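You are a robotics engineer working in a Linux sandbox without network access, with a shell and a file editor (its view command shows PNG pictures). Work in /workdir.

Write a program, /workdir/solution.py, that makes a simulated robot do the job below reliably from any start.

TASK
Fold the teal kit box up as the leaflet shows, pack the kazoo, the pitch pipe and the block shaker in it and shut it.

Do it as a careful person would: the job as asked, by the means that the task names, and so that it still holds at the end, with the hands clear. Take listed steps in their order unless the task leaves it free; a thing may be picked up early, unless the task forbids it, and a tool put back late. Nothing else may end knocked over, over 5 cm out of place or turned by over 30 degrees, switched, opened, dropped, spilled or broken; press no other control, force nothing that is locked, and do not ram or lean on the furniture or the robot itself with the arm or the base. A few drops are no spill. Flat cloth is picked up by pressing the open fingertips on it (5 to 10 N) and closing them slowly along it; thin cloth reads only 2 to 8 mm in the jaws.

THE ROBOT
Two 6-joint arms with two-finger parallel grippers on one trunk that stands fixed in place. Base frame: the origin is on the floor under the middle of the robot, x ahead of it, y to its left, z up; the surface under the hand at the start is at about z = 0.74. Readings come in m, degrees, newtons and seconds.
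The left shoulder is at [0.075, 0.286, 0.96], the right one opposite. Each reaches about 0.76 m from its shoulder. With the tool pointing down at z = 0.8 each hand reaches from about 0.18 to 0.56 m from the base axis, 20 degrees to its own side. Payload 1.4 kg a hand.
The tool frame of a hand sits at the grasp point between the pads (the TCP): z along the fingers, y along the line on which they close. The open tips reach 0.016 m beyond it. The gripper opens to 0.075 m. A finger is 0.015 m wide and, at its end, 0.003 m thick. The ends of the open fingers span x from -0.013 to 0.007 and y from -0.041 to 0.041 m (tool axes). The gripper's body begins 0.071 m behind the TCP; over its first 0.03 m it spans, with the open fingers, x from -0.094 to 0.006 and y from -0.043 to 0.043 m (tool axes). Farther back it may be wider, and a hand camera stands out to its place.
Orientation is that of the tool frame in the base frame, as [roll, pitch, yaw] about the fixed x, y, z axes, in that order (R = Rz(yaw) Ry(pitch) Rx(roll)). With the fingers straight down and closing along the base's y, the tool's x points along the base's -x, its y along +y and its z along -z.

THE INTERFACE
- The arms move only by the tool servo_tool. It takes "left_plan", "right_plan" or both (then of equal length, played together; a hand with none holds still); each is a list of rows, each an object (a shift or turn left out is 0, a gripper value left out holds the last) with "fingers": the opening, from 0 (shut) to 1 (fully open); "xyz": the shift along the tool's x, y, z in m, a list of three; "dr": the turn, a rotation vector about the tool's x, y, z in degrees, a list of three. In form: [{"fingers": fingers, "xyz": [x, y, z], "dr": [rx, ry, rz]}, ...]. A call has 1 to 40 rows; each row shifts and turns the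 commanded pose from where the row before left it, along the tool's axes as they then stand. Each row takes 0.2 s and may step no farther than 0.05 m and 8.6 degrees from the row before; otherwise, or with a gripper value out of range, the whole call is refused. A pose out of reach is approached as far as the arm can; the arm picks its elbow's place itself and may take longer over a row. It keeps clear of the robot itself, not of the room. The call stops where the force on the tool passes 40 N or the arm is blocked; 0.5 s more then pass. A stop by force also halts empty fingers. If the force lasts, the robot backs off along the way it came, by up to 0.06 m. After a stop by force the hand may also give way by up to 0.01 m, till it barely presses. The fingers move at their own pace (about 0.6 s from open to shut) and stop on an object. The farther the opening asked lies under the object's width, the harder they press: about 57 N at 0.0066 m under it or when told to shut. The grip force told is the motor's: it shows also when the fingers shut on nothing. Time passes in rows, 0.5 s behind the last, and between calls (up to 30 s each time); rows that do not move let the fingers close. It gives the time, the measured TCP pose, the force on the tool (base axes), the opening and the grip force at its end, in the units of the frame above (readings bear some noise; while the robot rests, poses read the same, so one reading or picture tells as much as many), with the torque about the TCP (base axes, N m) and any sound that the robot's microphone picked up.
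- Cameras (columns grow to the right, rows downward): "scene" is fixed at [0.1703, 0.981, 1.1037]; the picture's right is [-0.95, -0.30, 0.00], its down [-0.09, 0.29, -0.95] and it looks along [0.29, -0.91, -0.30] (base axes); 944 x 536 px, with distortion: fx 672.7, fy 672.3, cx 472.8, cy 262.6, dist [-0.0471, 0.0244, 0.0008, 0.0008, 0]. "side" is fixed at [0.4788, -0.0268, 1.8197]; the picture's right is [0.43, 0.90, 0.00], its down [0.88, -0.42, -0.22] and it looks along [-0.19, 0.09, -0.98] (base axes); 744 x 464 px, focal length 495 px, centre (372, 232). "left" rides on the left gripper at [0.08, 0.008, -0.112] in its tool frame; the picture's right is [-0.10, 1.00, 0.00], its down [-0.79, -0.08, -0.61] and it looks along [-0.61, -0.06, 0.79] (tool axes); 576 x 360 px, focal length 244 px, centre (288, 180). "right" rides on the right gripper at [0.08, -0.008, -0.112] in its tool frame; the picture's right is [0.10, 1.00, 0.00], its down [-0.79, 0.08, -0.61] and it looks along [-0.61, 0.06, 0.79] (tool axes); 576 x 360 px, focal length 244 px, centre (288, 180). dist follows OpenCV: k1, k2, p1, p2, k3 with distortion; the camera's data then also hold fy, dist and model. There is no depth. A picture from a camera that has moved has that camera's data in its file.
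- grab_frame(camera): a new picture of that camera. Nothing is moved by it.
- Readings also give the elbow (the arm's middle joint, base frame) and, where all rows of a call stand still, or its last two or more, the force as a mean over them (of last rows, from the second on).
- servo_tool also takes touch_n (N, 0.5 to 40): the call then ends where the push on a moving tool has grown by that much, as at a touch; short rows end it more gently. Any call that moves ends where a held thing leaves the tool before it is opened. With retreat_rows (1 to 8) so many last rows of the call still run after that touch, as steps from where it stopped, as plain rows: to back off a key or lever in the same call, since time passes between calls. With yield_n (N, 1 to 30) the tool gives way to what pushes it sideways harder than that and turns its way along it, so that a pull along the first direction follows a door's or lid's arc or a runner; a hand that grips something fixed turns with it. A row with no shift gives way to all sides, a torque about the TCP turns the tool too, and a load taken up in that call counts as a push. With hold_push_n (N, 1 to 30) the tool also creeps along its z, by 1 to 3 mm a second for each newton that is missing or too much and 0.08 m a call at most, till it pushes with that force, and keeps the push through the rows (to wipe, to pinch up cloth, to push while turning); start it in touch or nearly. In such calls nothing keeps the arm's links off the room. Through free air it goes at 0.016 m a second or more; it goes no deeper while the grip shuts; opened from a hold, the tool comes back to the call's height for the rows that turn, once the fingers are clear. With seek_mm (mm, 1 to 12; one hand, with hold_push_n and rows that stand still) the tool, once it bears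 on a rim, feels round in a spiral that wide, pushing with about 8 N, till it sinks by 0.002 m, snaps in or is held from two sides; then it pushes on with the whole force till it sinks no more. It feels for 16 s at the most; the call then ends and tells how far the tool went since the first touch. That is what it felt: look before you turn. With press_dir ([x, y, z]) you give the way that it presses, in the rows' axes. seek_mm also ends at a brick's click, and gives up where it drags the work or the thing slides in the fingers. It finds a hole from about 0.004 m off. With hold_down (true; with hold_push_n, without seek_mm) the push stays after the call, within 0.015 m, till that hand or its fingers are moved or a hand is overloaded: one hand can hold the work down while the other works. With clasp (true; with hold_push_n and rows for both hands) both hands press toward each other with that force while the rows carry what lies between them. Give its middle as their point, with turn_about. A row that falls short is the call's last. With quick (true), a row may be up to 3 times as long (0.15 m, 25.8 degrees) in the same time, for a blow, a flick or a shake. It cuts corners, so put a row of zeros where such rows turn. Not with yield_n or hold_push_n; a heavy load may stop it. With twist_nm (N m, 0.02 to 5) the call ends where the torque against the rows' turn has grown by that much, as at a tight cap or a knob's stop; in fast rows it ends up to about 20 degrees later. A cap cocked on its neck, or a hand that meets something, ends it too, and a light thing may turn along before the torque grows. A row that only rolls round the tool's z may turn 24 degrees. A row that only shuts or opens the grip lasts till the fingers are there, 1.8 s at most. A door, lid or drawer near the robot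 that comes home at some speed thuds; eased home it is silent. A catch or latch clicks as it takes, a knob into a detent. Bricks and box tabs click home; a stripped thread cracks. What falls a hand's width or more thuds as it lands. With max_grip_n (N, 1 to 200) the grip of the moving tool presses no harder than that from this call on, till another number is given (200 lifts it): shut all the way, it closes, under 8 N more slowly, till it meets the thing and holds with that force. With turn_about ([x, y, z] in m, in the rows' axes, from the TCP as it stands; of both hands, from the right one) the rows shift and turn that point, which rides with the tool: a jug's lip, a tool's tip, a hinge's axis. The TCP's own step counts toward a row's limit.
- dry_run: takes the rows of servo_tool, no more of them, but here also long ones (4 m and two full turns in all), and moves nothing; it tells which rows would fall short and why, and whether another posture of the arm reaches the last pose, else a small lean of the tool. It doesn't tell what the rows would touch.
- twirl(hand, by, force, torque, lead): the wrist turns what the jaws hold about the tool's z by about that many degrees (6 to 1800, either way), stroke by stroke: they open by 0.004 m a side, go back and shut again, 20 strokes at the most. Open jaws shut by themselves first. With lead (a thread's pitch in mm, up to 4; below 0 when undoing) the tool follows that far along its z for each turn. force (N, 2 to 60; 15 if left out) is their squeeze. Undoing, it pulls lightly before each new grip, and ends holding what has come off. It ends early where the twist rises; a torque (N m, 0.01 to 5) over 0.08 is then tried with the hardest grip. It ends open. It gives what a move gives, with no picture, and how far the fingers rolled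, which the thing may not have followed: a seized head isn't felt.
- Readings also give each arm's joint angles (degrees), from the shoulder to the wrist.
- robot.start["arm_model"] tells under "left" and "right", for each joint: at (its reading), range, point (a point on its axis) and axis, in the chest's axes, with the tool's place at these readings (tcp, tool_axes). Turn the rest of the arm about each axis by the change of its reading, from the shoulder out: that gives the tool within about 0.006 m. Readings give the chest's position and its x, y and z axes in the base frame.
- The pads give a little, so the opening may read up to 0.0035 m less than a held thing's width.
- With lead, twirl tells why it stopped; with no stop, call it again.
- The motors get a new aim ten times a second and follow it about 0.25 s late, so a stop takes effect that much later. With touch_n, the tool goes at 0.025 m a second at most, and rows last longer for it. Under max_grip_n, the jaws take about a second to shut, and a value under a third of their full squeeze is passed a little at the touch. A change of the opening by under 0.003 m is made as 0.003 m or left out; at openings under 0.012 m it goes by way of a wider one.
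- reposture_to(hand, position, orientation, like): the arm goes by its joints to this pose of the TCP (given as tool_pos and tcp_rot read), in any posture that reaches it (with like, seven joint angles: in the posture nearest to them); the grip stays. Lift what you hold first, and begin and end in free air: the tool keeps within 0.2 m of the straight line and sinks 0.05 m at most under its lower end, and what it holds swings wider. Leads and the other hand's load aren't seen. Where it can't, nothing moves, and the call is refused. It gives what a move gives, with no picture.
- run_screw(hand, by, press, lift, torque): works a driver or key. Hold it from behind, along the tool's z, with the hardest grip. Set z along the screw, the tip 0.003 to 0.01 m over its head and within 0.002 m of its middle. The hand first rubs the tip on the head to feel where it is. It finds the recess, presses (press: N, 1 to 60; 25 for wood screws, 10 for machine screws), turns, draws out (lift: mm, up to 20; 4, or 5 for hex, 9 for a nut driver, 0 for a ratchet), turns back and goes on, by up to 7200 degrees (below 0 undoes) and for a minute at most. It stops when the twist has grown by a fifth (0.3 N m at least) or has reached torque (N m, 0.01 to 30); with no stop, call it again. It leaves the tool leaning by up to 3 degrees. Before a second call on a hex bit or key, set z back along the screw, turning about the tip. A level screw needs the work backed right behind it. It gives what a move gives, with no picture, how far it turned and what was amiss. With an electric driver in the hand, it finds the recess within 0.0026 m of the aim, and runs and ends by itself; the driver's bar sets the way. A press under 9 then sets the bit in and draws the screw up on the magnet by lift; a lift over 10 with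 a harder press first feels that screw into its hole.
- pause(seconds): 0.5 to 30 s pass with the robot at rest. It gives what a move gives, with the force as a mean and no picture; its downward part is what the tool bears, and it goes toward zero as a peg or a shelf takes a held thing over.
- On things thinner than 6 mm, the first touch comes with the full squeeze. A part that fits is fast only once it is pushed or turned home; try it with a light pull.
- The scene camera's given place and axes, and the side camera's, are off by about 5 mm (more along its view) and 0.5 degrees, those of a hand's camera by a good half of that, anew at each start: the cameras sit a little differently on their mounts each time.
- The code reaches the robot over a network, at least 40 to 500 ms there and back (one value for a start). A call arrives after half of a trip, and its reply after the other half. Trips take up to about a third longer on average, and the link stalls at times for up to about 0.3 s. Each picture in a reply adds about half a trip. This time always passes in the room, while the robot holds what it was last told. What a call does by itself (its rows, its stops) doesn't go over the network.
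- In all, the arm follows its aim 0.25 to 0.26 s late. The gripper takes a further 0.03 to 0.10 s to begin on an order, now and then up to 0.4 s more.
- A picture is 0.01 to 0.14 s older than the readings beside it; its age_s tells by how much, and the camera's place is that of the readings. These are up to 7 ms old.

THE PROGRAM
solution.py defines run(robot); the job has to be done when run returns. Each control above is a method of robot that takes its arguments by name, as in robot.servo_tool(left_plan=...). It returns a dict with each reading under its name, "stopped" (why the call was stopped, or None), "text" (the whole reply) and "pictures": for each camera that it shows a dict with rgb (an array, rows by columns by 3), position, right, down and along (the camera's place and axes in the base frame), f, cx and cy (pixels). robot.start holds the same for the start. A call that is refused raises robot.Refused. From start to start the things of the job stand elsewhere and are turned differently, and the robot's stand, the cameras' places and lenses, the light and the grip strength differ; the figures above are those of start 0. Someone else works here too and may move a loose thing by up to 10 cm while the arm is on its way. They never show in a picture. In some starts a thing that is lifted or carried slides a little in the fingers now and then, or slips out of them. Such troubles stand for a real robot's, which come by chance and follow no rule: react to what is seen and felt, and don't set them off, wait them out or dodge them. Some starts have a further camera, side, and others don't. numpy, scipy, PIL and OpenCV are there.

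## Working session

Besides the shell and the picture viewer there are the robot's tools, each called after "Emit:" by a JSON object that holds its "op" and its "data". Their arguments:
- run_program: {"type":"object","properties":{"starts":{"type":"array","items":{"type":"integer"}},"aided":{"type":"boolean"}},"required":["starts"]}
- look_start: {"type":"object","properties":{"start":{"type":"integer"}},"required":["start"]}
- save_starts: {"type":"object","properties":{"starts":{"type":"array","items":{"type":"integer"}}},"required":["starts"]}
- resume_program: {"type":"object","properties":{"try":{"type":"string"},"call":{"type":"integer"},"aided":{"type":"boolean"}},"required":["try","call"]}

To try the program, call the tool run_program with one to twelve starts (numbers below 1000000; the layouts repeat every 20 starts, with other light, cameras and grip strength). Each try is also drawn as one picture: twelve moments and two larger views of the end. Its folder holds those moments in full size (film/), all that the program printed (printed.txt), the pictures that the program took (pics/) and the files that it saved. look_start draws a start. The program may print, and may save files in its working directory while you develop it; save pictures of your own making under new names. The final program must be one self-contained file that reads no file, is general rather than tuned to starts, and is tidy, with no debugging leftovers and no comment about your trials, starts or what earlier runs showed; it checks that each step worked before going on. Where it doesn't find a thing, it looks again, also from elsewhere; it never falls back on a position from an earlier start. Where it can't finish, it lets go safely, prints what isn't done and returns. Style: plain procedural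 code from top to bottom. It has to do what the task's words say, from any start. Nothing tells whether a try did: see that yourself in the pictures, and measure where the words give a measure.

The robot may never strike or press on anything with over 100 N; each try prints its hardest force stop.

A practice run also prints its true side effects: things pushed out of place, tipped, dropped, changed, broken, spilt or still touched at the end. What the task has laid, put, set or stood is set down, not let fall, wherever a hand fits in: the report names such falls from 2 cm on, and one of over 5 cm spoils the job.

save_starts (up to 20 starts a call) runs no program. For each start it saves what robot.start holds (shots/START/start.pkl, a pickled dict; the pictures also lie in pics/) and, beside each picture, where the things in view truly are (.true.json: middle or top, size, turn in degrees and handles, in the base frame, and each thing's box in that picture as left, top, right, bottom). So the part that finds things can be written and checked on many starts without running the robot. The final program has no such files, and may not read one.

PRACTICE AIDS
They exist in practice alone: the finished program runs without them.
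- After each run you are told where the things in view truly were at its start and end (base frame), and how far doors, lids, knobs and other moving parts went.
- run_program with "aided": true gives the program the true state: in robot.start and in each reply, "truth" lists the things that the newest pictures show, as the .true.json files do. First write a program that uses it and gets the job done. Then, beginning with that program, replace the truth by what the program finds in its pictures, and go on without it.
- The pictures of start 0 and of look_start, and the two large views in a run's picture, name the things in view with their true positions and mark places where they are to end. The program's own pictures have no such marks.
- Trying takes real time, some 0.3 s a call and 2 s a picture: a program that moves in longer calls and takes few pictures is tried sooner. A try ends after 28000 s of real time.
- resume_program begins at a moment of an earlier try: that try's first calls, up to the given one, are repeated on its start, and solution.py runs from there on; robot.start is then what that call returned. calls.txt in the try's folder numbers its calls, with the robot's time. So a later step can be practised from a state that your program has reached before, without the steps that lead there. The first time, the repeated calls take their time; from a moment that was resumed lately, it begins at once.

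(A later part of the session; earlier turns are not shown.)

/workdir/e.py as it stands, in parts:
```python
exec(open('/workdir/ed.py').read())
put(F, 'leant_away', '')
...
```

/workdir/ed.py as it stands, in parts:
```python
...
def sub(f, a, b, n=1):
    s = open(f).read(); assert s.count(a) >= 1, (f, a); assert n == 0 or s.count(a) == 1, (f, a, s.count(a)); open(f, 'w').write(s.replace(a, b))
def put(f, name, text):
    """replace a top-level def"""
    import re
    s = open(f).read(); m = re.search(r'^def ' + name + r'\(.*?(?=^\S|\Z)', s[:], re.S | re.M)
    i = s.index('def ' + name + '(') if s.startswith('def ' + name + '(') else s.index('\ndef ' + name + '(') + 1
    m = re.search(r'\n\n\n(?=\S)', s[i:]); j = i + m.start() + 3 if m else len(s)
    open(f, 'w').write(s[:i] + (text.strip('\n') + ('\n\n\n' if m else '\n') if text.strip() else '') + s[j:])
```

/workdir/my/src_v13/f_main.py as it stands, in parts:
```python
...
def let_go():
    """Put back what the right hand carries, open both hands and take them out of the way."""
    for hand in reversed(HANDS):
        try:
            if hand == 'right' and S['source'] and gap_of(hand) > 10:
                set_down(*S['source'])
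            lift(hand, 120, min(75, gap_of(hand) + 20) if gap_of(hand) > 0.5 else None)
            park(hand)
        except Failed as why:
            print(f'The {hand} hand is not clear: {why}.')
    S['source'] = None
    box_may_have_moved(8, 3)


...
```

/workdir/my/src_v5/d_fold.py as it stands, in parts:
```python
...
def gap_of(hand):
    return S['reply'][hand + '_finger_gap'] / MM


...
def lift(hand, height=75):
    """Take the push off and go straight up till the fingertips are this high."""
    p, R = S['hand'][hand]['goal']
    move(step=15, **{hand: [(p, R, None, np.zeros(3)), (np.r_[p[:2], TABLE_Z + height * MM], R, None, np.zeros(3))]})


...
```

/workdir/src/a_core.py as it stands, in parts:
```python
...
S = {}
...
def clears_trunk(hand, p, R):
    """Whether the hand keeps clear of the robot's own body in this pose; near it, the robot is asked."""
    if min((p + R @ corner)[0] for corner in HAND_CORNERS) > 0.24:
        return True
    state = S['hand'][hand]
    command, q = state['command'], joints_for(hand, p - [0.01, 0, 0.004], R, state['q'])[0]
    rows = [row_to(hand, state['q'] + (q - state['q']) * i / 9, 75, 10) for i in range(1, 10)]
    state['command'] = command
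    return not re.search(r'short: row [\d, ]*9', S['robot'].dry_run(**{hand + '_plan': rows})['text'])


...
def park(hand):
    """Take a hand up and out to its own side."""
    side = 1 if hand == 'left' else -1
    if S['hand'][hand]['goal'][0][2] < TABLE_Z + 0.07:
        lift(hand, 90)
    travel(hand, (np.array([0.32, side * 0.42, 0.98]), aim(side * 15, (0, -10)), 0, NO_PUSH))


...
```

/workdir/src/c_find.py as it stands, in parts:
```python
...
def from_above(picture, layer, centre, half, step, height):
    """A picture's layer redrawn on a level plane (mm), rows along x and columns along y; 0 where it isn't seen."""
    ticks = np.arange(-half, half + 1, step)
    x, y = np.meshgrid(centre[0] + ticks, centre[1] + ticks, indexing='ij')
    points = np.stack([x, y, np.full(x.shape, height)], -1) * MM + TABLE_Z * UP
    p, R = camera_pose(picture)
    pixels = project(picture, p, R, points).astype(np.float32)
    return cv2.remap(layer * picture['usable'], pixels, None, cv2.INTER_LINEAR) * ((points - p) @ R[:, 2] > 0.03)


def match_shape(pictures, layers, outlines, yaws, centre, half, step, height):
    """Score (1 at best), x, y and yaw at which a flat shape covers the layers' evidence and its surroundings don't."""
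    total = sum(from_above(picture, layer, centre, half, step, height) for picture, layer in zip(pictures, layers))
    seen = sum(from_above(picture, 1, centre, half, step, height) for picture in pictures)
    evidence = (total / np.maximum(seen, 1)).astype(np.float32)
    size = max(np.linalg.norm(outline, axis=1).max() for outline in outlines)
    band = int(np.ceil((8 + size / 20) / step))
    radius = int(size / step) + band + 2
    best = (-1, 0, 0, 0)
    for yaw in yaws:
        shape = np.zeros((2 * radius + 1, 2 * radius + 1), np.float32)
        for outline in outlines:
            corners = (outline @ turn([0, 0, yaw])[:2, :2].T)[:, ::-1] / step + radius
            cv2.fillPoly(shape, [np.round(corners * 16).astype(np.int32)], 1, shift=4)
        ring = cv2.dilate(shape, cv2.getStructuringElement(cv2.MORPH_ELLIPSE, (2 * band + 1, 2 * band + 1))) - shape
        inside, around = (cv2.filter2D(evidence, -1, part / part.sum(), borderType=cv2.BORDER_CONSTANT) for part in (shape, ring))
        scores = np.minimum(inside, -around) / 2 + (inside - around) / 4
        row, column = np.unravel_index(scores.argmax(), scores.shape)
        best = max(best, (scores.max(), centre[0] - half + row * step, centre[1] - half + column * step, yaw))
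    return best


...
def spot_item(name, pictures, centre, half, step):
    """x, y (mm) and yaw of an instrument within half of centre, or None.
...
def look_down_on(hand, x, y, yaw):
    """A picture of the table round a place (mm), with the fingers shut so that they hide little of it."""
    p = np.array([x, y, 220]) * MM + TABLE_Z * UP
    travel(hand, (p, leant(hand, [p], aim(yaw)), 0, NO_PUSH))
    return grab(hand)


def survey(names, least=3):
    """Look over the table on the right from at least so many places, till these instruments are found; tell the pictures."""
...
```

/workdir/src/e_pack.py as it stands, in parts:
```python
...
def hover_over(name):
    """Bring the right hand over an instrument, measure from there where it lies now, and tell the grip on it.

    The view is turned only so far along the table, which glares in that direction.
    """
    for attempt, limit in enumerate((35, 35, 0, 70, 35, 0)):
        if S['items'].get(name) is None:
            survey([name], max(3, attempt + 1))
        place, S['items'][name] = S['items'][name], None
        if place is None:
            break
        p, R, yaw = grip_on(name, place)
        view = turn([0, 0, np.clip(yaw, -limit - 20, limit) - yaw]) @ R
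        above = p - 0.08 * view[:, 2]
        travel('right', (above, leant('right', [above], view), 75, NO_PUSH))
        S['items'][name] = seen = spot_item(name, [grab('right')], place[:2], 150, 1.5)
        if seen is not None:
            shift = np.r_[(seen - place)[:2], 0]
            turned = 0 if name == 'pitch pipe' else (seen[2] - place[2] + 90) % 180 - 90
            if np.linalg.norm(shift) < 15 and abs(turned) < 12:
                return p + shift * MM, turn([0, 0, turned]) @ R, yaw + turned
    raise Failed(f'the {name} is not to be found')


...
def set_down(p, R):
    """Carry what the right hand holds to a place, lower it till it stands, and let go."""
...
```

View /workdir/my/m.png

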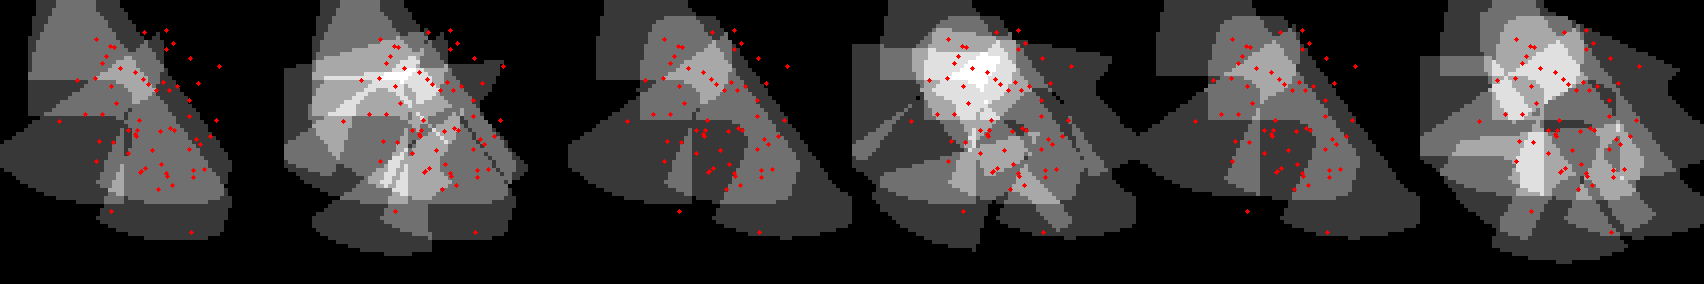

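```bash
cd /workdir && python3 - <<'E'
exec(open('/workdir/ed.py').read())
put(C,'survey','''def survey(names, shift=0):
    """Look over the table on the right, with the views shifted by so much, for these instruments; tell the pictures."""
    views = (310, -260, 30), (460, -180, 0), (470, -260, -60), (400, -70, -60), (270, -70, -30), (300, -200, -60)
    pictures = [look_down_on('right', x, y + shift, yaw + shift / 3) for x, y, yaw in views]
    S['items'].update({name: spot_item(name, pictures, (474, -200), (276, 321), 3) for name in names})
    return pictures
''')
sub(C,"""    ticks = np.arange(-half, half + 1, step)
    x, y = np.meshgrid(centre[0] + ticks, centre[1] + ticks, indexing='ij')
""","""    x, y = np.meshgrid(*(c + np.arange(-h, h + 1, step) for c, h in np.broadcast(centre, half)), indexing='ij')
""")
sub(C,"""        row, column = np.unravel_index(scores.argmax(), scores.shape)
        best = max(best, (scores.max(), centre[0] - half + row * step, centre[1] - half + column * step, yaw))
""","""        place = np.subtract(centre, half) + step * np.array(np.unravel_index(scores.argmax(), scores.shape))
        best = max(best, (scores.max(), *place, yaw))
""")
sub(P,"""    for attempt, limit in enumerate((35, 35, 0, 70, 35, 0)):
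        if S['items'].get(name) is None:
            survey([name], max(3, attempt + 1))
        place, S['items'][name] = S['items'][name], None
        if place is None:
            break
""","""    for limit, others in ((35, 0), (35, 20), (0, -40), (70, 40), (35, -20), (0, 0)):
        if S['items'].get(name) is None:
            survey([name], others)
        place, S['items'][name] = S['items'][name], None
        if place is None:
            continue
        if gap_of('right') < 70:
            lift('right', 60, 75)
""".replace('others','sidestep'))
sub(A,'''"""Whether the hand keeps clear of the robot's own body in this pose; near it, the robot is asked."""''','''"""Whether the hand, as open as it is now, keeps clear of the robot's body in this pose; near it, the robot is asked."""''')
sub(M,"""        try:
            if hand == 'right' and S['source'] and gap_of(hand) > 10:
                set_down(*S['source'])
            lift(hand, 120, min(75, gap_of(hand) + 20) if gap_of(hand) > 0.5 else None)
            park(hand)
""","""        with suppress(Failed):
            if hand == 'right' and S['source'] and gap_of(hand) > 10:
                set_down(*S['source'])
        with suppress(Failed):
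            lift(hand, 120, min(75, gap_of(hand) + 20) if gap_of(hand) > 0.5 else None)
        try:
            park(hand)
""")
sub(A,"import re\n","import re\nfrom contextlib import suppress\n")
E
cat src/d_fold.py | sed -n 1,215p
```

```text
# ---------------------------------------------------------------- folding

FOLD_X = -48         # mm along the front wall at which the right hand folds the inner wall over
FLAP_REST = 53       # degrees at which the lid's flap is left, so that it will press on the front wall
ROLL = 34            # degrees by which the hand rolls about its inner fingertip in a pinch
# Flaps that the left hand raises from the table: its yaw, and the middle of the flap's free edge.
FLAPS = {'far side': (-90, (126.6, 0)), 'near side': (-90, (-126.6, 0)), 'inner wall': (0, (-15, -180.8)),
         'far wing': (-90, (113.5, 226)), 'near wing': (-90, (-113.5, 226)), 'lid flap': (0, (0, 331.2))}
# Ears: the hand that sweeps them round, and its yaw.
EARS = {'near front ear': ('right', -45), 'far front ear': ('right', -60),
        'near back ear': ('left', 50), 'far back ear': ('left', 65)}


def slide_once(goal, spots):
    """Press a fingertip of each hand on its spot of the card, and slide the box towards goal (x, y, yaw)."""
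    first = S['est'][BOX].copy()

    def tip(hand, share, height=0):
        origin, axes = box_frame(first + share * (goal - first))
        return origin + axes @ [*spots[hand], 1 + height] * MM

    leans = {hand: leant(hand, [tip(hand, share, height) for share in (0, 1) for height in (0, 75)], R)
             for hand, R in (('left', aim(0, (-12, 0))), ('right', aim(20, (25, 0))))}
    for hand in HANDS:
        travel(hand, (tip(hand, 0, 75), leans[hand], 0, NO_PUSH))
    move(step=20, **{hand: [(tip(hand, 0, 12), leans[hand], 0, NO_PUSH)] for hand in HANDS})
    move(step=3, **{hand: [(tip(hand, 0), leans[hand], 0, -push * UP) for push in (0, 1.5, 3, 3, 6)] for hand in HANDS})
    landed = {hand: (tip_pose(hand)[0] - tip(hand, 0)) * [1, 1, 0] for hand in HANDS}
    ways = {hand: unit(tip(hand, 1) - tip(hand, 0)) for hand in HANDS}
    move(step=5, rest=2, **{hand: [(tip(hand, share) + landed[hand], leans[hand], 0, 3 * ways[hand] - 6 * UP)
                                   for share in np.linspace(0, 1, 5)] for hand in HANDS})
    for _ in range(3):
        lags = {hand: (tip(hand, 1) + landed[hand] + 0.004 * ways[hand] - tip_pose(hand)[0]) * [1, 1, 0] for hand in HANDS}
        if max(lags[hand] @ ways[hand] for hand in HANDS) < 0.0025:
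            break
        move(step=2, rest=1, **{hand: [(S['hand'][hand]['goal'][0] + np.clip(lags[hand], -0.008, 0.008), leans[hand], 0,
                                        S['hand'][hand]['push'])] for hand in HANDS})
    ends = {hand: np.r_[tip_pose(hand)[0][:2], tip(hand, 1)[2]] for hand in HANDS}
    move(step=12, **{hand: [(ends[hand] + height * MM * UP, leans[hand], 0, -push * UP)
                            for height, push in ((0, 6), (0, 0), (75, 0))] for hand in HANDS})
    S['est'][BOX] = first + 0.95 * (goal - first)
    box_may_have_moved(5 + 0.1 * np.linalg.norm((goal - first)[:2]), 3)


def slide_box(goal, left, right):
    """Slide the box till it stands near goal (x, y, yaw), with the hands on the card's middle line at these y."""
    for slack in (1, 1, 1.3, 1.6, 2, 2):
        look_over_box()
        if (abs(goal - S['est'][BOX]) < slack * np.array([7, 18, 3.5])).all():
            return
        x = np.clip(330 - min(goal[0], S['est'][BOX][0]), -20, 45)
        slide_once(np.array(goal, float), {'left': (max(x, 10), left), 'right': (x, right)})
        park('right')
    raise Failed('the box does not slide to where it can be folded')


def pinch(name, inside, top):
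    """One stroke that pins the card with one fingertip, so far inside a crease, and bends the flap towards top degrees.

    The outer pad takes the flap's edge and the hand rolls about the inner fingertip. Each stroke leaves the flap
    steeper; once its edge slides up the pad, closing the fingers lays it over. The card sets while it is held.
    """
    hand, (yaw, middle) = 'left', FLAPS[name]
    axis = np.array([*PANELS[name][2], 0.0])
    inward = np.cross(axis, UP)
    depth = (np.array([*PANELS[name][1], 0]) - [*middle, 0]) @ inward
    hinge = np.array([*middle, 2.0]) + depth * inward
    edge = on_panel(name, (*middle, 0))
    outside, high = max(0, (hinge - edge) @ inward), edge[2]
    flat = high < 16
    inside = min(inside, 29, 71 - depth) if flat else min(inside, 67 - outside)
    squeeze, weight, shove = (21, 24, 6) if flat else (8, 20, 2)   # a fresh crease is stiff
    wide = min(75, inside + outside + 9 + high / 5)
    cos = np.cos(np.radians(ROLL))
    R = aim(yaw) @ tipped(hand, [at(hinge + (inside - wide / 2) * inward + z * UP, aim(yaw)) for z in (0, 70)])

    def pose(roll, gap, order, push=weight, z=0, side=0):
        Q = turn(axis * roll)
        pin = hinge + (inside + S['landing'].get(name, 0)) * inward + (z + 7 * abs(R[2, 0])) * UP
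        return at(pin - Q @ inward * gap / 2, Q @ R, order, side * inward - push * UP)

    def go(*poses, **how):
        move(**how, **{hand: poses})

    def pinned():
        closing = box_frame()[1].T @ tip_pose(hand)[1][:, 1]
        return (tip_in_box(hand) - hinge) @ inward + abs(closing @ inward) * gap_of(hand) / 2

    def gap_at(degrees):
        if degrees < 90 + ROLL:
            return (pinned() - 2.5) * cos + depth * np.cos(np.radians(degrees - ROLL))
        slope = np.radians(176 - degrees)
        return ((pinned() - 2.5) * np.sin(slope) - CARD / 2 * np.cos(slope)) / np.sin(slope + np.radians(ROLL))

    go(pose(-2, wide, wide, 0, high + 20), pose(-2, wide, wide, 0, 7), step=15, grip=200)
    for again in (True, False):
        settle(hand)
        go(*(pose(-2, wide, wide, push, -1) for push in (0, 1.5, 3, 4.5)), pose(-2, wide, wide, 15), step=3)
        miss = inside - pinned()
        if not again or abs(miss) < 3.5:
            break
        lifted = [pose(-2, wide, wide, 0), pose(-2, wide, wide, 0, 7)]
        S['landing'][name] = np.clip(S['landing'].get(name, 0) + 0.7 * miss, -7, 7)
        go(*lifted, pose(-2, wide, wide, 0, 7), step=3)
    steep = inside * cos + depth * np.cos(np.radians(min(top - ROLL, 60)))
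    steep = min(steep, 0.95 * depth) if flat else steep
    go(pose(-2, max(steep, inside + outside), steep, weight - 3), step=2.5, grip=squeeze, rest=4)
    rolls = np.r_[np.arange(-1.2, 10, 0.8), np.arange(10, ROLL + 0.1, 1.5)] if flat else np.arange(1, ROLL + 0.1, 3)
    gaps = inside * np.cos(np.radians(rolls)) + np.sqrt(np.maximum(0, depth ** 2 - (high + inside * np.sin(np.radians(rolls))) ** 2))
    go(*(pose(roll, max(steep, gap), steep, side=shove) for roll, gap in zip(rolls, gaps)), rest=3)
    if gap_of(hand) < steep + 2 and not flat and top > 100:
        upright = gap_at(min(top, 115))
        go(pose(ROLL, upright, upright, side=2), step=1, rest=4)
        if gap_of(hand) < upright + 3 and top > 115 and pinned() > inside - 7:
            go(pose(ROLL, gap_at(top), None, side=2), step=2)
            send({hand: [{'fingers': gap_at(top) / 75}] + [{}] * 6}, 13)
        wait(6)
    wait(7)
    go(*(pose(ROLL, gap, gap, 12) for gap in np.linspace(gap_of(hand), wide, 6)[1:]),
       pose(ROLL, wide, wide, 0), pose(ROLL, wide, wide, 0, 15), pose(0, wide, wide, 0, 70), step=8, grip=200)
    box_may_have_moved(*((4, 1) if holds('right') else (12, 3)))


def raise_flap(name, inside, top, enough):
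    """Pinch a flap till it stays at this angle by itself."""
    (yaw, (x, y)), first = FLAPS[name], S['est'][BOX].copy()
    view = (0.6 * x, y) if yaw else (x, y - 55 * np.sign(y))
    for _ in range(12):
        look('left', at((*view, 80), aim(yaw)), *S['angles'].keys() & [name])
        if S['angles'].setdefault(name, 0) >= enough:
            return
        if (abs(S['est'][BOX] - first) > [25, 40, 9]).any():
            raise Failed('the box has slid from its place')
        try:
            pinch(name, inside, top)
        except Stopped:
            lift('left', 70, 75)
            box_may_have_moved(8, 3)
    raise Failed(f'the {name} does not stay up')


def sweep_ear(name, past):
    """Sweep an ear round with the shut fingers, well past its place, and keep it there till it sets."""
    hand, yaw = EARS[name]
    across, along = np.sign(np.mean(PANELS[name][3], 0))
    radius = np.ptp(np.array(PANELS[name][3])[:, 1]) - 19

    def spot(degrees, clear=0, above=0):
        point = (across * (81.5 + 18), PANELS[name][1][1] + along * radius, -8 - clear)
        return at(on_panel(name, point, {**S['angles'], name: degrees}) + above * UP, aim(yaw))[0]

    start = min(angle(name), 75)
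    R = leant(hand, [spot(start, 22, 50), spot(90), spot(140)], at((0, 0, 0), aim(yaw))[1])
    travel(hand, (spot(start, 22, 50), R, 0, NO_PUSH))
    move(step=10, **{hand: [(spot(start, 22), R, 0, NO_PUSH)]})
    move(step=6, **{hand: [(spot(degrees), R, 0, NO_PUSH) for degrees in np.linspace(start, past, 15)]})
    wait(12)
    move(step=10, **{hand: [(p, R, 0, NO_PUSH) for p in [*map(spot, (140, 125, 110, 95, 80)), spot(72, 5)]]})
    lift(hand)


def look_at_ears(names):
    """Measure a pair of ears from the middle line of the box."""
    if EARS[names[0]][0] == 'left':
        look('left', at((0, 100, 110), aim(-80, (-10, 0))), *names)
    else:
        look('right', at((0, -100, 110), aim(85, (15, 0))), *names)


def fold_ears(names, enough):
    """Sweep these ears till each stays in by itself; the other hand has to hold the box."""
    for past in (156, 162, 168):
        for name in names:
            if angle(name) < enough:
                sweep_ear(name, past)
                S['angles'][name] = 80
        look_at_ears(names)
        if min(angle(name) for name in names) >= enough:
            break
    if min(angle(name) for name in names) < enough - 12:
        raise Failed('an ear does not stay in')


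def pull_front_wall():
    """Take the inner wall by its faces, pull the front wall upright by it, and keep it so till the crease sets."""
    def pose(wall, bent, gap=0, depth=30, push=(0, 0)):
        folded = {'front wall': wall, 'wall top': 0.15 * bent, 'inner wall': 0.85 * bent}
        return at(on_panel('inner wall', (-15, -180.8 + depth, 0), folded), aim(0, (90 - wall - bent, 0)), gap, (0, *push))

    wall, bent = angle('front wall'), angle('wall top', 'inner wall')
    travel('right', pose(wall, bent, 45, -25))
    move(step=10, grip=200, right=[pose(wall, bent, 36, 14)])
    settle('right')
    move(step=6, right=[pose(wall, bent, 30)])
    if not 0.7 < close_on('right', 30) < 8:
        raise Failed('the fingers missed the inner wall')
    move(step=5, right=[pose(wall + (90 - wall) * s, bent * (1 - s), push=(5 * s, 3 - 2 * s)) for s in np.linspace(0.125, 1, 8)])
    wait(8)
    S['angles'].update({'front wall': 51, 'wall top': 0, 'inner wall': 34})
    move(step=8, right=[pose(70, 20), pose(52, 38), pose(52, 38, 45), pose(52, 38, 45), pose(52, 38, 45, -20)])


def hold_side():
    """Take the far side by its faces with the left hand, which sets it upright, and press the box down by it.

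    The hand leans well towards the lid, which leaves the other one room at the front wall.
    """
    def pose(gap, z=14):
        return at((77.5 + max(gap, 8) / 2, 33, z), R, gap)

    R = aim(-90, (-42, 0))
    R = R @ tipped('left', [pose(36, z) for z in (14, 80)])
    travel('left', pose(36, 80))
```

```bash
cd /workdir && ls && ls src && wc -l src/* && grep -n "half" src/z_dev.py kin.py spots.py && cat build.sh
```

```text
build.sh
cal1.py
cal2.py
cal3.py
cal4.py
cal5.py
cal6.py
cal7.py
cal8.py
cases.py
dev0.py
e.py
ed.py
exp.py
exp043.py
exp046.py
exp051.py
exp052.py
exp056.py
exp059.py
exp063.py
exp069.py
exp071.py
exp072.py
exp080.py
exp081.py
exp082.py
exp083.py
exp093.py
exp094.py
exp095.py
exp096.py
exp097.py
findbox.py
fits.py
hand1.py
kin.py
kin0.py
lag.py
last.sh
lay.py
ll.sh
mont.py
my
off.py
pics
pin.py
reach.py
rect.py
rmap.py
runs
shots
sm.sh
solution.py
spots.py
spots2.py
src
start0
t.py
t2.sh
tab.py
tab2.py
tab3.py
tips.py
top.py
tr.sh
vis0.py
a_core.py
b_vis.py
c_find.py
d_fold.py
e_pack.py
f_main.py
z_dev.py
  411 src/a_core.py
  346 src/b_vis.py
  194 src/c_find.py
  419 src/d_fold.py
  299 src/e_pack.py
   74 src/f_main.py
  129 src/z_dev.py
 1872 total
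src/z_dev.py:89:def spot_item(name, pictures, centre, half, step):
src/z_dev.py:90:    r = _spot_item(name, pictures, centre, half, step); t = true_item(name)
src/z_dev.py:92:    save_case('spot', dict(S={k: S[k] for k in ('est', 'cov', 'angles', 'arm')}, pictures=[slim(p) for p in pictures], name=name, args=(centre, half, step), true=t))
src/z_dev.py:93:    if r is not None or not np.abs(t[:2] - centre).max() > half: log(f"  {D['calls']} spot {name[:5]} n{len(pictures)}", r, 'true', t)
kin.py:36:def bare_table(p, c, half, step): return np.ones((2 * half // step + 1,) * 2, np.float32)
kin.py:37:def spot_item(name, p, centre, half, step):
kin.py:39:    return v if np.abs(v[:2] - centre).max() < half else None
#!/bin/sh
# usage: build.sh < experiment ; dev build
cd /workdir; cat src/[a-y]_*.py src/z_dev.py - > solution.py; python3 -c "import solution"
```

```bash
cd /workdir && cat src/e_pack.py
```

```text
# ---------------------------------------------------------------- packing and shutting

SEATS = {'kazoo': (-40, 2), 'pitch pipe': (24, -40), 'block shaker': (22, 31)}   # in the box, lengthwise along its y
CARRY = 62           # mm by which a carried instrument is lifted
# Angles of the back wall, the lid and its flap at which they come to rest, from wide open to shut.
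LID_STATES = [(38, 0, 50), (45, 22, 50), (48, 52, 50), (68, 54, 50), (84, 56, 50), (85, 68, 50), (88, 82, 70), (88, 92, 88)]
SLANT = turn([0, -20, 0])   # of the carrying hand, which keeps its broad fingers clear of the box's back


def grip_on(name, place):
    """Place and orientation of the right hand's fingertips round an instrument, and the hand's yaw."""
    p = np.array([*place[:2], floor_under(place) + 3]) * MM + TABLE_Z * UP
    radial = np.degrees(np.arctan2(*outward('right', p)[1::-1]))
    off = (place[2] - radial + 90) % 180 - 90
    offs = (0, -radial) if name == 'pitch pipe' else (off, off - 180 * np.sign(off))
    leans = sorted(product((0, 8, -8, 16, -16, 24, -24), range(-30, 56, 5)), key=lambda lean: 3 * abs(lean[0]) + abs(lean[1]))
    for (side, back), off in product(leans, offs):
        R = aim(radial + off) @ SLANT @ turn([0, back, 0]) @ turn([side, 0, 0])
        if all(reaches('right', p + shift * MM, R) for shift in (0, CARRY * UP, -45 * R[:, 2])):
            return p + abs(R[2, 1]) * (ITEMS[name][1] / 2 + 10) * MM * UP, R, radial + off
    raise Failed(f'the {name} is out of reach')


def awkward(R, yaw):
    """Whether a grip is far from the slant that suits the box."""
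    side, back, _ = turn_of((aim(yaw) @ SLANT).T @ R)
    return abs(side) > 4 or not -12 < back < 7


def floor_under(place):
    """Height (mm) of what an instrument at this place lies on: the box's floor, or the table."""
    origin, axes = box_frame()
    return CARD if (abs((place[:2] - origin[:2] / MM) @ axes[:2, :2]) < 83).all() else 0


def hover_over(name):
    """Bring the right hand over an instrument, measure from there where it lies now, and tell the grip on it.

    The view is turned only so far along the table, which glares in that direction.
    """
    for limit, sidestep in ((35, 0), (35, 20), (0, -40), (70, 40), (35, -20), (0, 0)):
        if S['items'].get(name) is None:
            survey([name], sidestep)
        place, S['items'][name] = S['items'][name], None
        if place is None:
            continue
        if gap_of('right') < 70:
            lift('right', 60, 75)
        p, R, yaw = grip_on(name, place)
        view = turn([0, 0, np.clip(yaw, -limit - 20, limit) - yaw]) @ R
        above = p - 0.08 * view[:, 2]
        travel('right', (above, leant('right', [above], view), 75, NO_PUSH))
        S['items'][name] = seen = spot_item(name, [grab('right')], place[:2], 150, 1.5)
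        if seen is not None:
            shift = np.r_[(seen - place)[:2], 0]
            turned = 0 if name == 'pitch pipe' else (seen[2] - place[2] + 90) % 180 - 90
            if np.linalg.norm(shift) < 15 and abs(turned) < 12:
                return p + shift * MM, turn([0, 0, turned]) @ R, yaw + turned
    raise Failed(f'the {name} is not to be found')


def take(name, p, R):
    """Pick up the instrument under the right hand with this grip; tell the fingertips' height (mm) over its base."""
    width = ITEMS[name][1]
    wide = min(75, width + 24)
    travel('right', (p + CARRY * MM * UP, R, None, NO_PUSH))
    move(step=15, grip=200, right=[(p - back * MM * R[:, 2], R, wide, NO_PUSH) for back in (45, 32)])
    settle('right')
    move(step=6, right=[(p, R, wide, NO_PUSH)])
    if abs(close_on('right', 18) - width) > 7:
        raise Failed(f'the fingers missed the {name}')
    S['source'] = p, R
    move(step=10, right=[(p + CARRY * MM * UP, R, None, NO_PUSH)])
    return (p[2] - TABLE_Z) / MM - floor_under(p / MM)


def set_down(p, R):
    """Carry what the right hand holds to a place, lower it till it stands, and let go."""
    held = gap_of('right')
    over = np.r_[p[:2], S['hand']['right']['goal'][0][2]]
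    move(step=18, right=[(over, R, None, NO_PUSH)])
    settle('right')
    if gap_of('right') < held - 8:
        raise Failed('an instrument slipped from the fingers')
    move(step=8, right=[(p + 0.008 * UP, R, None, NO_PUSH)])
    move(step=3, rest=2, right=[(p - 0.0005 * UP, R, None, NO_PUSH)])
    S['source'] = None
    move(step=12, grip=200, right=[(p, R, held + 12, NO_PUSH)] * 3 + [(p - 0.04 * R[:, 2], R, None, NO_PUSH)])
    lift('right', 90)


def set_aside(name):
    """Move an instrument to a bare spot of the table that is in easy reach and out of the blank's way."""
    others = [place[:2] for other, place in S['items'].items() if other != name and place is not None]
    spots = [spot for spot in bare_spots(survey([])) if all(np.linalg.norm(spot - other) > 95 for other in others)]
    if not spots:
        raise Failed(f'there is no room to set the {name} aside')
    p, R, yaw = hover_over(name)
    p = np.r_[spots[0], take(name, p, R)] * MM + TABLE_Z * UP
    turns = sorted(range(-90, 91, 15), key=lambda degrees: abs(yaw + degrees - 10))
    for degrees in turns:
        if all(reaches('right', p + z * UP, turn([0, 0, degrees]) @ R) for z in (0, CARRY * MM)):
            set_down(p, turn([0, 0, degrees]) @ R)
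            S['items'][name] = np.r_[spots[0], yaw + degrees]
            return
    raise Failed(f'the {name} cannot be set aside')


def spine_of(name):
    """Points (mm) along an instrument's middle, up to half its width from its ends, where it was last seen."""
    (length, width, _), place = ITEMS[name], S['items'][name]
    return place[:2] + np.outer([-1, 0, 1], turn([0, 0, place[2]])[:2, 0]) * (length - width) / 2


def in_the_way(name):
    """Whether the blank would come near an instrument as it slides to where it is folded."""
    first = S['est'][BOX]
    for share in np.linspace(0.2, 1, 9):
        x, y, yaw = first + share * (np.array([min(WORK_X, S['room'] - 152), FRONT_Y, 0]) - first)
        rim = RIM[:, :2] @ turn([0, 0, yaw])[:2, :2].T + (x, y)
        if np.linalg.norm(rim[:, None] - spine_of(name), axis=2).min() < ITEMS[name][1] / 2 + 32 * share:
            return True
    return False


def make_room():
    """Set aside the instruments that lie in the way of the folding."""
    for name in sorted(ITEMS, key=lambda name: S['items'][name][0] if S['items'].get(name) is not None else 0):
        if S['items'].get(name) is not None and in_the_way(name):
            set_aside(name)
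    park('right')


def lies_in_box(name):
    origin, axes = box_frame()
    spine = (spine_of(name) - origin[:2] / MM) @ axes[:2, :2]
    return (abs(spine - [0, 9]) < np.array([79, 86]) - ITEMS[name][1] / 2).all()


def look_into_box():
    """Measure the box's place from the right hand, and tell which instruments lie on its floor."""
    picture = look('right', at((0, -45, 105), aim(90, (8, 0))))
    places = {name: spot_item(name, [picture], S['est'][BOX][:2], 130, 1.5) for name in ITEMS}
    seen = {name: place for name, place in places.items() if place is not None and floor_under(place)}
    S['items'].update(seen)
    return [name for name in seen if lies_in_box(name)]


def pack():
    """Set the instruments down in the box, one after the other, till all three are seen in it."""
    park('left')
    for _ in range(7):
        packed = look_into_box()
        for name in (name for name in SEATS if name not in packed):
            p, R, yaw = hover_over(name)
            if not lies_in_box(name):
                break
        else:
            return
        if awkward(R, yaw):
            set_aside(name)
            p, R, yaw = hover_over(name)
        height = take(name, p, R)
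        half_turned, R = (turn([0, 0, share * (90 - yaw)]) @ R for share in (0.5, 1))
        before = at((SEATS[name][0], -120, CARRY + height), R)
        move(step=18, right=[((S['hand']['right']['goal'][0] + before[0]) / 2, half_turned, None, NO_PUSH), before])
        measure_box(grab('right'))
        p, R, *_ = at((*SEATS[name], CARD + height), R)
        set_down(p, R)
        S['items'][name] = np.r_[p[:2] / MM, S['est'][BOX][2] + 90]
    raise Failed(f'the {name} does not come to lie in the box')


def behind_lid(wall, lid, up, lean, clear=0):
    """The left hand's shut fingers against the lid's outside, so far up from its crease."""
    return at(on_panel('lid', (0, 131.6 + up, -3.5 - clear), {'back wall': wall, 'lid': lid}), aim(0, (lean, 0)), 0)


def astride_hinge(lid, gap=72, lean=None, push=(0, 0)):
    """The left hand with one finger on the lid and the other behind the upright back wall."""
    front = on_panel('lid', (0, 197 + (lid - 60) / 5, -1), {'back wall': 90, 'lid': lid})
    R = aim(0, (lid - 97 if lean is None else lean, 0))
    return at(front + R[:, 1] * (gap / 2 + 1.5), R, gap, (0, *push))


def before_flap(y, z, push=0):
    """The right hand's shut fingers, with the corner that faces the box at this place."""
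    return at((0, y - 2.5, z - 1.5), aim(0, (30, 0)), 0, (0, push, 0))


def bring_lid_over():
    """Sweep the back wall upright and the lid two thirds down from behind, and keep them so with the left hand."""
    wall, lid = angle('back wall'), angle('lid')
    if lid < 20:
        park('right')
        box_may_have_moved(6, 1)
        look_over_box()
        park('left')
    look('right', at((-10, -135, 110), aim(25, (25, 0))))
    if wall + lid < 135:
        hold_front_wall()
    S['loose'] = 'back wall'
    beyond = np.array([S['est'][BOX][0], LID_Y + 310, 190]) * MM + TABLE_Z * UP
    travel('left', (beyond, leant('left', [beyond], aim(0, (-25, 0))), 0, NO_PUSH))
    sweep = [(55, 5, 115, -48), (62, 10, 105, -45), (62, 12, 55, -45), (75, 22, 55, -40), (91, 35, 55, -35)]
    sweep, up = (sweep, 120) if lid < 20 else ([(85, min(lid, 50), 25, -40)], 25)
    move(step=15, left=[behind_lid(wall, lid, up, -45, 70), behind_lid(wall, lid, up, -50, 15)])
    move(step=6, left=[behind_lid(wall, lid, up, -50)] + [behind_lid(max(wall, b), *rest) for b, *rest in sweep]
         + [behind_lid(91, 50, 62, -30), behind_lid(91, 62, 62, -26)])
    move(step=2.5, left=[astride_hinge(60, gap, -24) for gap in np.linspace(4, 75, 16)])
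    move(step=3, angle=2, left=[astride_hinge(60, 75)])
    if holds('right'):
        move(step=8, right=[at(xyz, aim(0, (40, 0)), 0) for xyz in ((0, -81, 48), (0, -95, 58), (0, -135, 90))])
    insist('left', [astride_hinge(66, push=(-1, -0.5))], step=2)
    S['angles'].update({'back wall': 90, 'lid': 65, 'lid flap': FLAP_REST})


def press_lid(z, push):
    """Bring the right hand's fingertips down to this height over the lid's front edge; tell how high they stop."""
    def pose(height, newtons=0):
        return at((0, -73, height), aim(0, (3, 0)), 14, (0, 0, -newtons))

    move(step=8, right=[pose(110)])
    insist('right', [pose(z), pose(z, push)], step=3, rest=1)
    return tip_in_box('right')[2]


def tuck_flap_in(z):
    """Lead the flap into the box with a fingertip, which clings to its face, and press the lid down to this height.

    The fingertip comes down along the lid's arc, bends the flap square and lowers it; while the flap's
    edge lands on the front wall, it bends the flap further. How far in it gets tells whether another go
    should meet the flap nearer to its crease or to its edge.
    """
    def on_flap(lid):
        return before_flap(*on_panel('lid flap', (0, S['flap_spot'], -1.5), {**S['angles'], 'lid': lid})[1:])

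    move(step=12, right=[before_flap(-135, 150), on_flap(48)])
    settle('right')
    move(step=5, right=[on_flap(lid) for lid in (54, 60, 65, 70)])
    for y, height, push in ((-66, 76, 2), (-62, 69, 3), (-58, 67, 4)):
        move(step=2.5, rest=1, right=[before_flap(y, height, push)], left=[astride_hinge(70, push=(-push, 0))])
        move(step=3, rest=1, right=[before_flap(y + 1, 54, push)])
        if tip_in_box('right')[2] < 62:
            break
    S['flap_spot'] = np.clip(S['flap_spot'] + (-4 if tip_in_box('right')[1] > y - 3 else 5), 310, 324)
    insist('left', [astride_hinge(84, push=(-1.5, -1))], step=2, angle=2)
    move(step=5, right=[before_flap(-90, 57), before_flap(-125, 60), before_flap(-125, 110)])
    press_lid(z, 3)
    wait(8)
    lift('right', 110)
    move(step=12, right=[before_flap(-135, 150)])
    insist('left', [astride_hinge(84, 75)], step=5)
    lift('left', 130)
    park('left')
    wait(8)
    S['angles'].update({'back wall': 88, 'lid': 92, 'lid flap': 88})


def lid_opening():
    """Tell by how many degrees the lid stands open.

    The right hand looks from the front, clear of a lid that has sprung up. A lid that is down is
    then measured from behind, where its front edge shows against the table.
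    """
    S['loose'] = 'back wall'
    box_may_have_moved(8, 2)
    picture = look('right', at((0, -135, 150), aim(85, (30, 0))))
    S['angles'].update(best_cover(picture, *camera_in_box(picture), ['back wall', 'lid', 'lid flap'], LID_STATES))
    if angle('lid') > 75:
        S['loose'] = None
        park('right')
        look('left', at((0, 150, 150), aim(-85, (-40, 0))), 'lid')
        park('left')
    return 180 - angle('back wall', 'lid')


def shut():
    """Shut the lid, and see that it stays shut.

    The lid is pressed flush only once it holds by itself, for that would flatten a flap that has stayed outside.
    """
    opening = lid_opening() if S['loose'] else 180 - angle('back wall')
    for z in (55, 55, 52, 48):
        if opening > 8:
            bring_lid_over()
            tuck_flap_in(z)
            opening = lid_opening()
        if opening <= 8:
            travel('right', before_flap(-125, 130))
            press_lid(48, 7)
            wait(10)
            lift('right', 120)
            opening = lid_opening()
            if opening < 3.5:
                return
    raise Failed('the lid does not stay shut')
```

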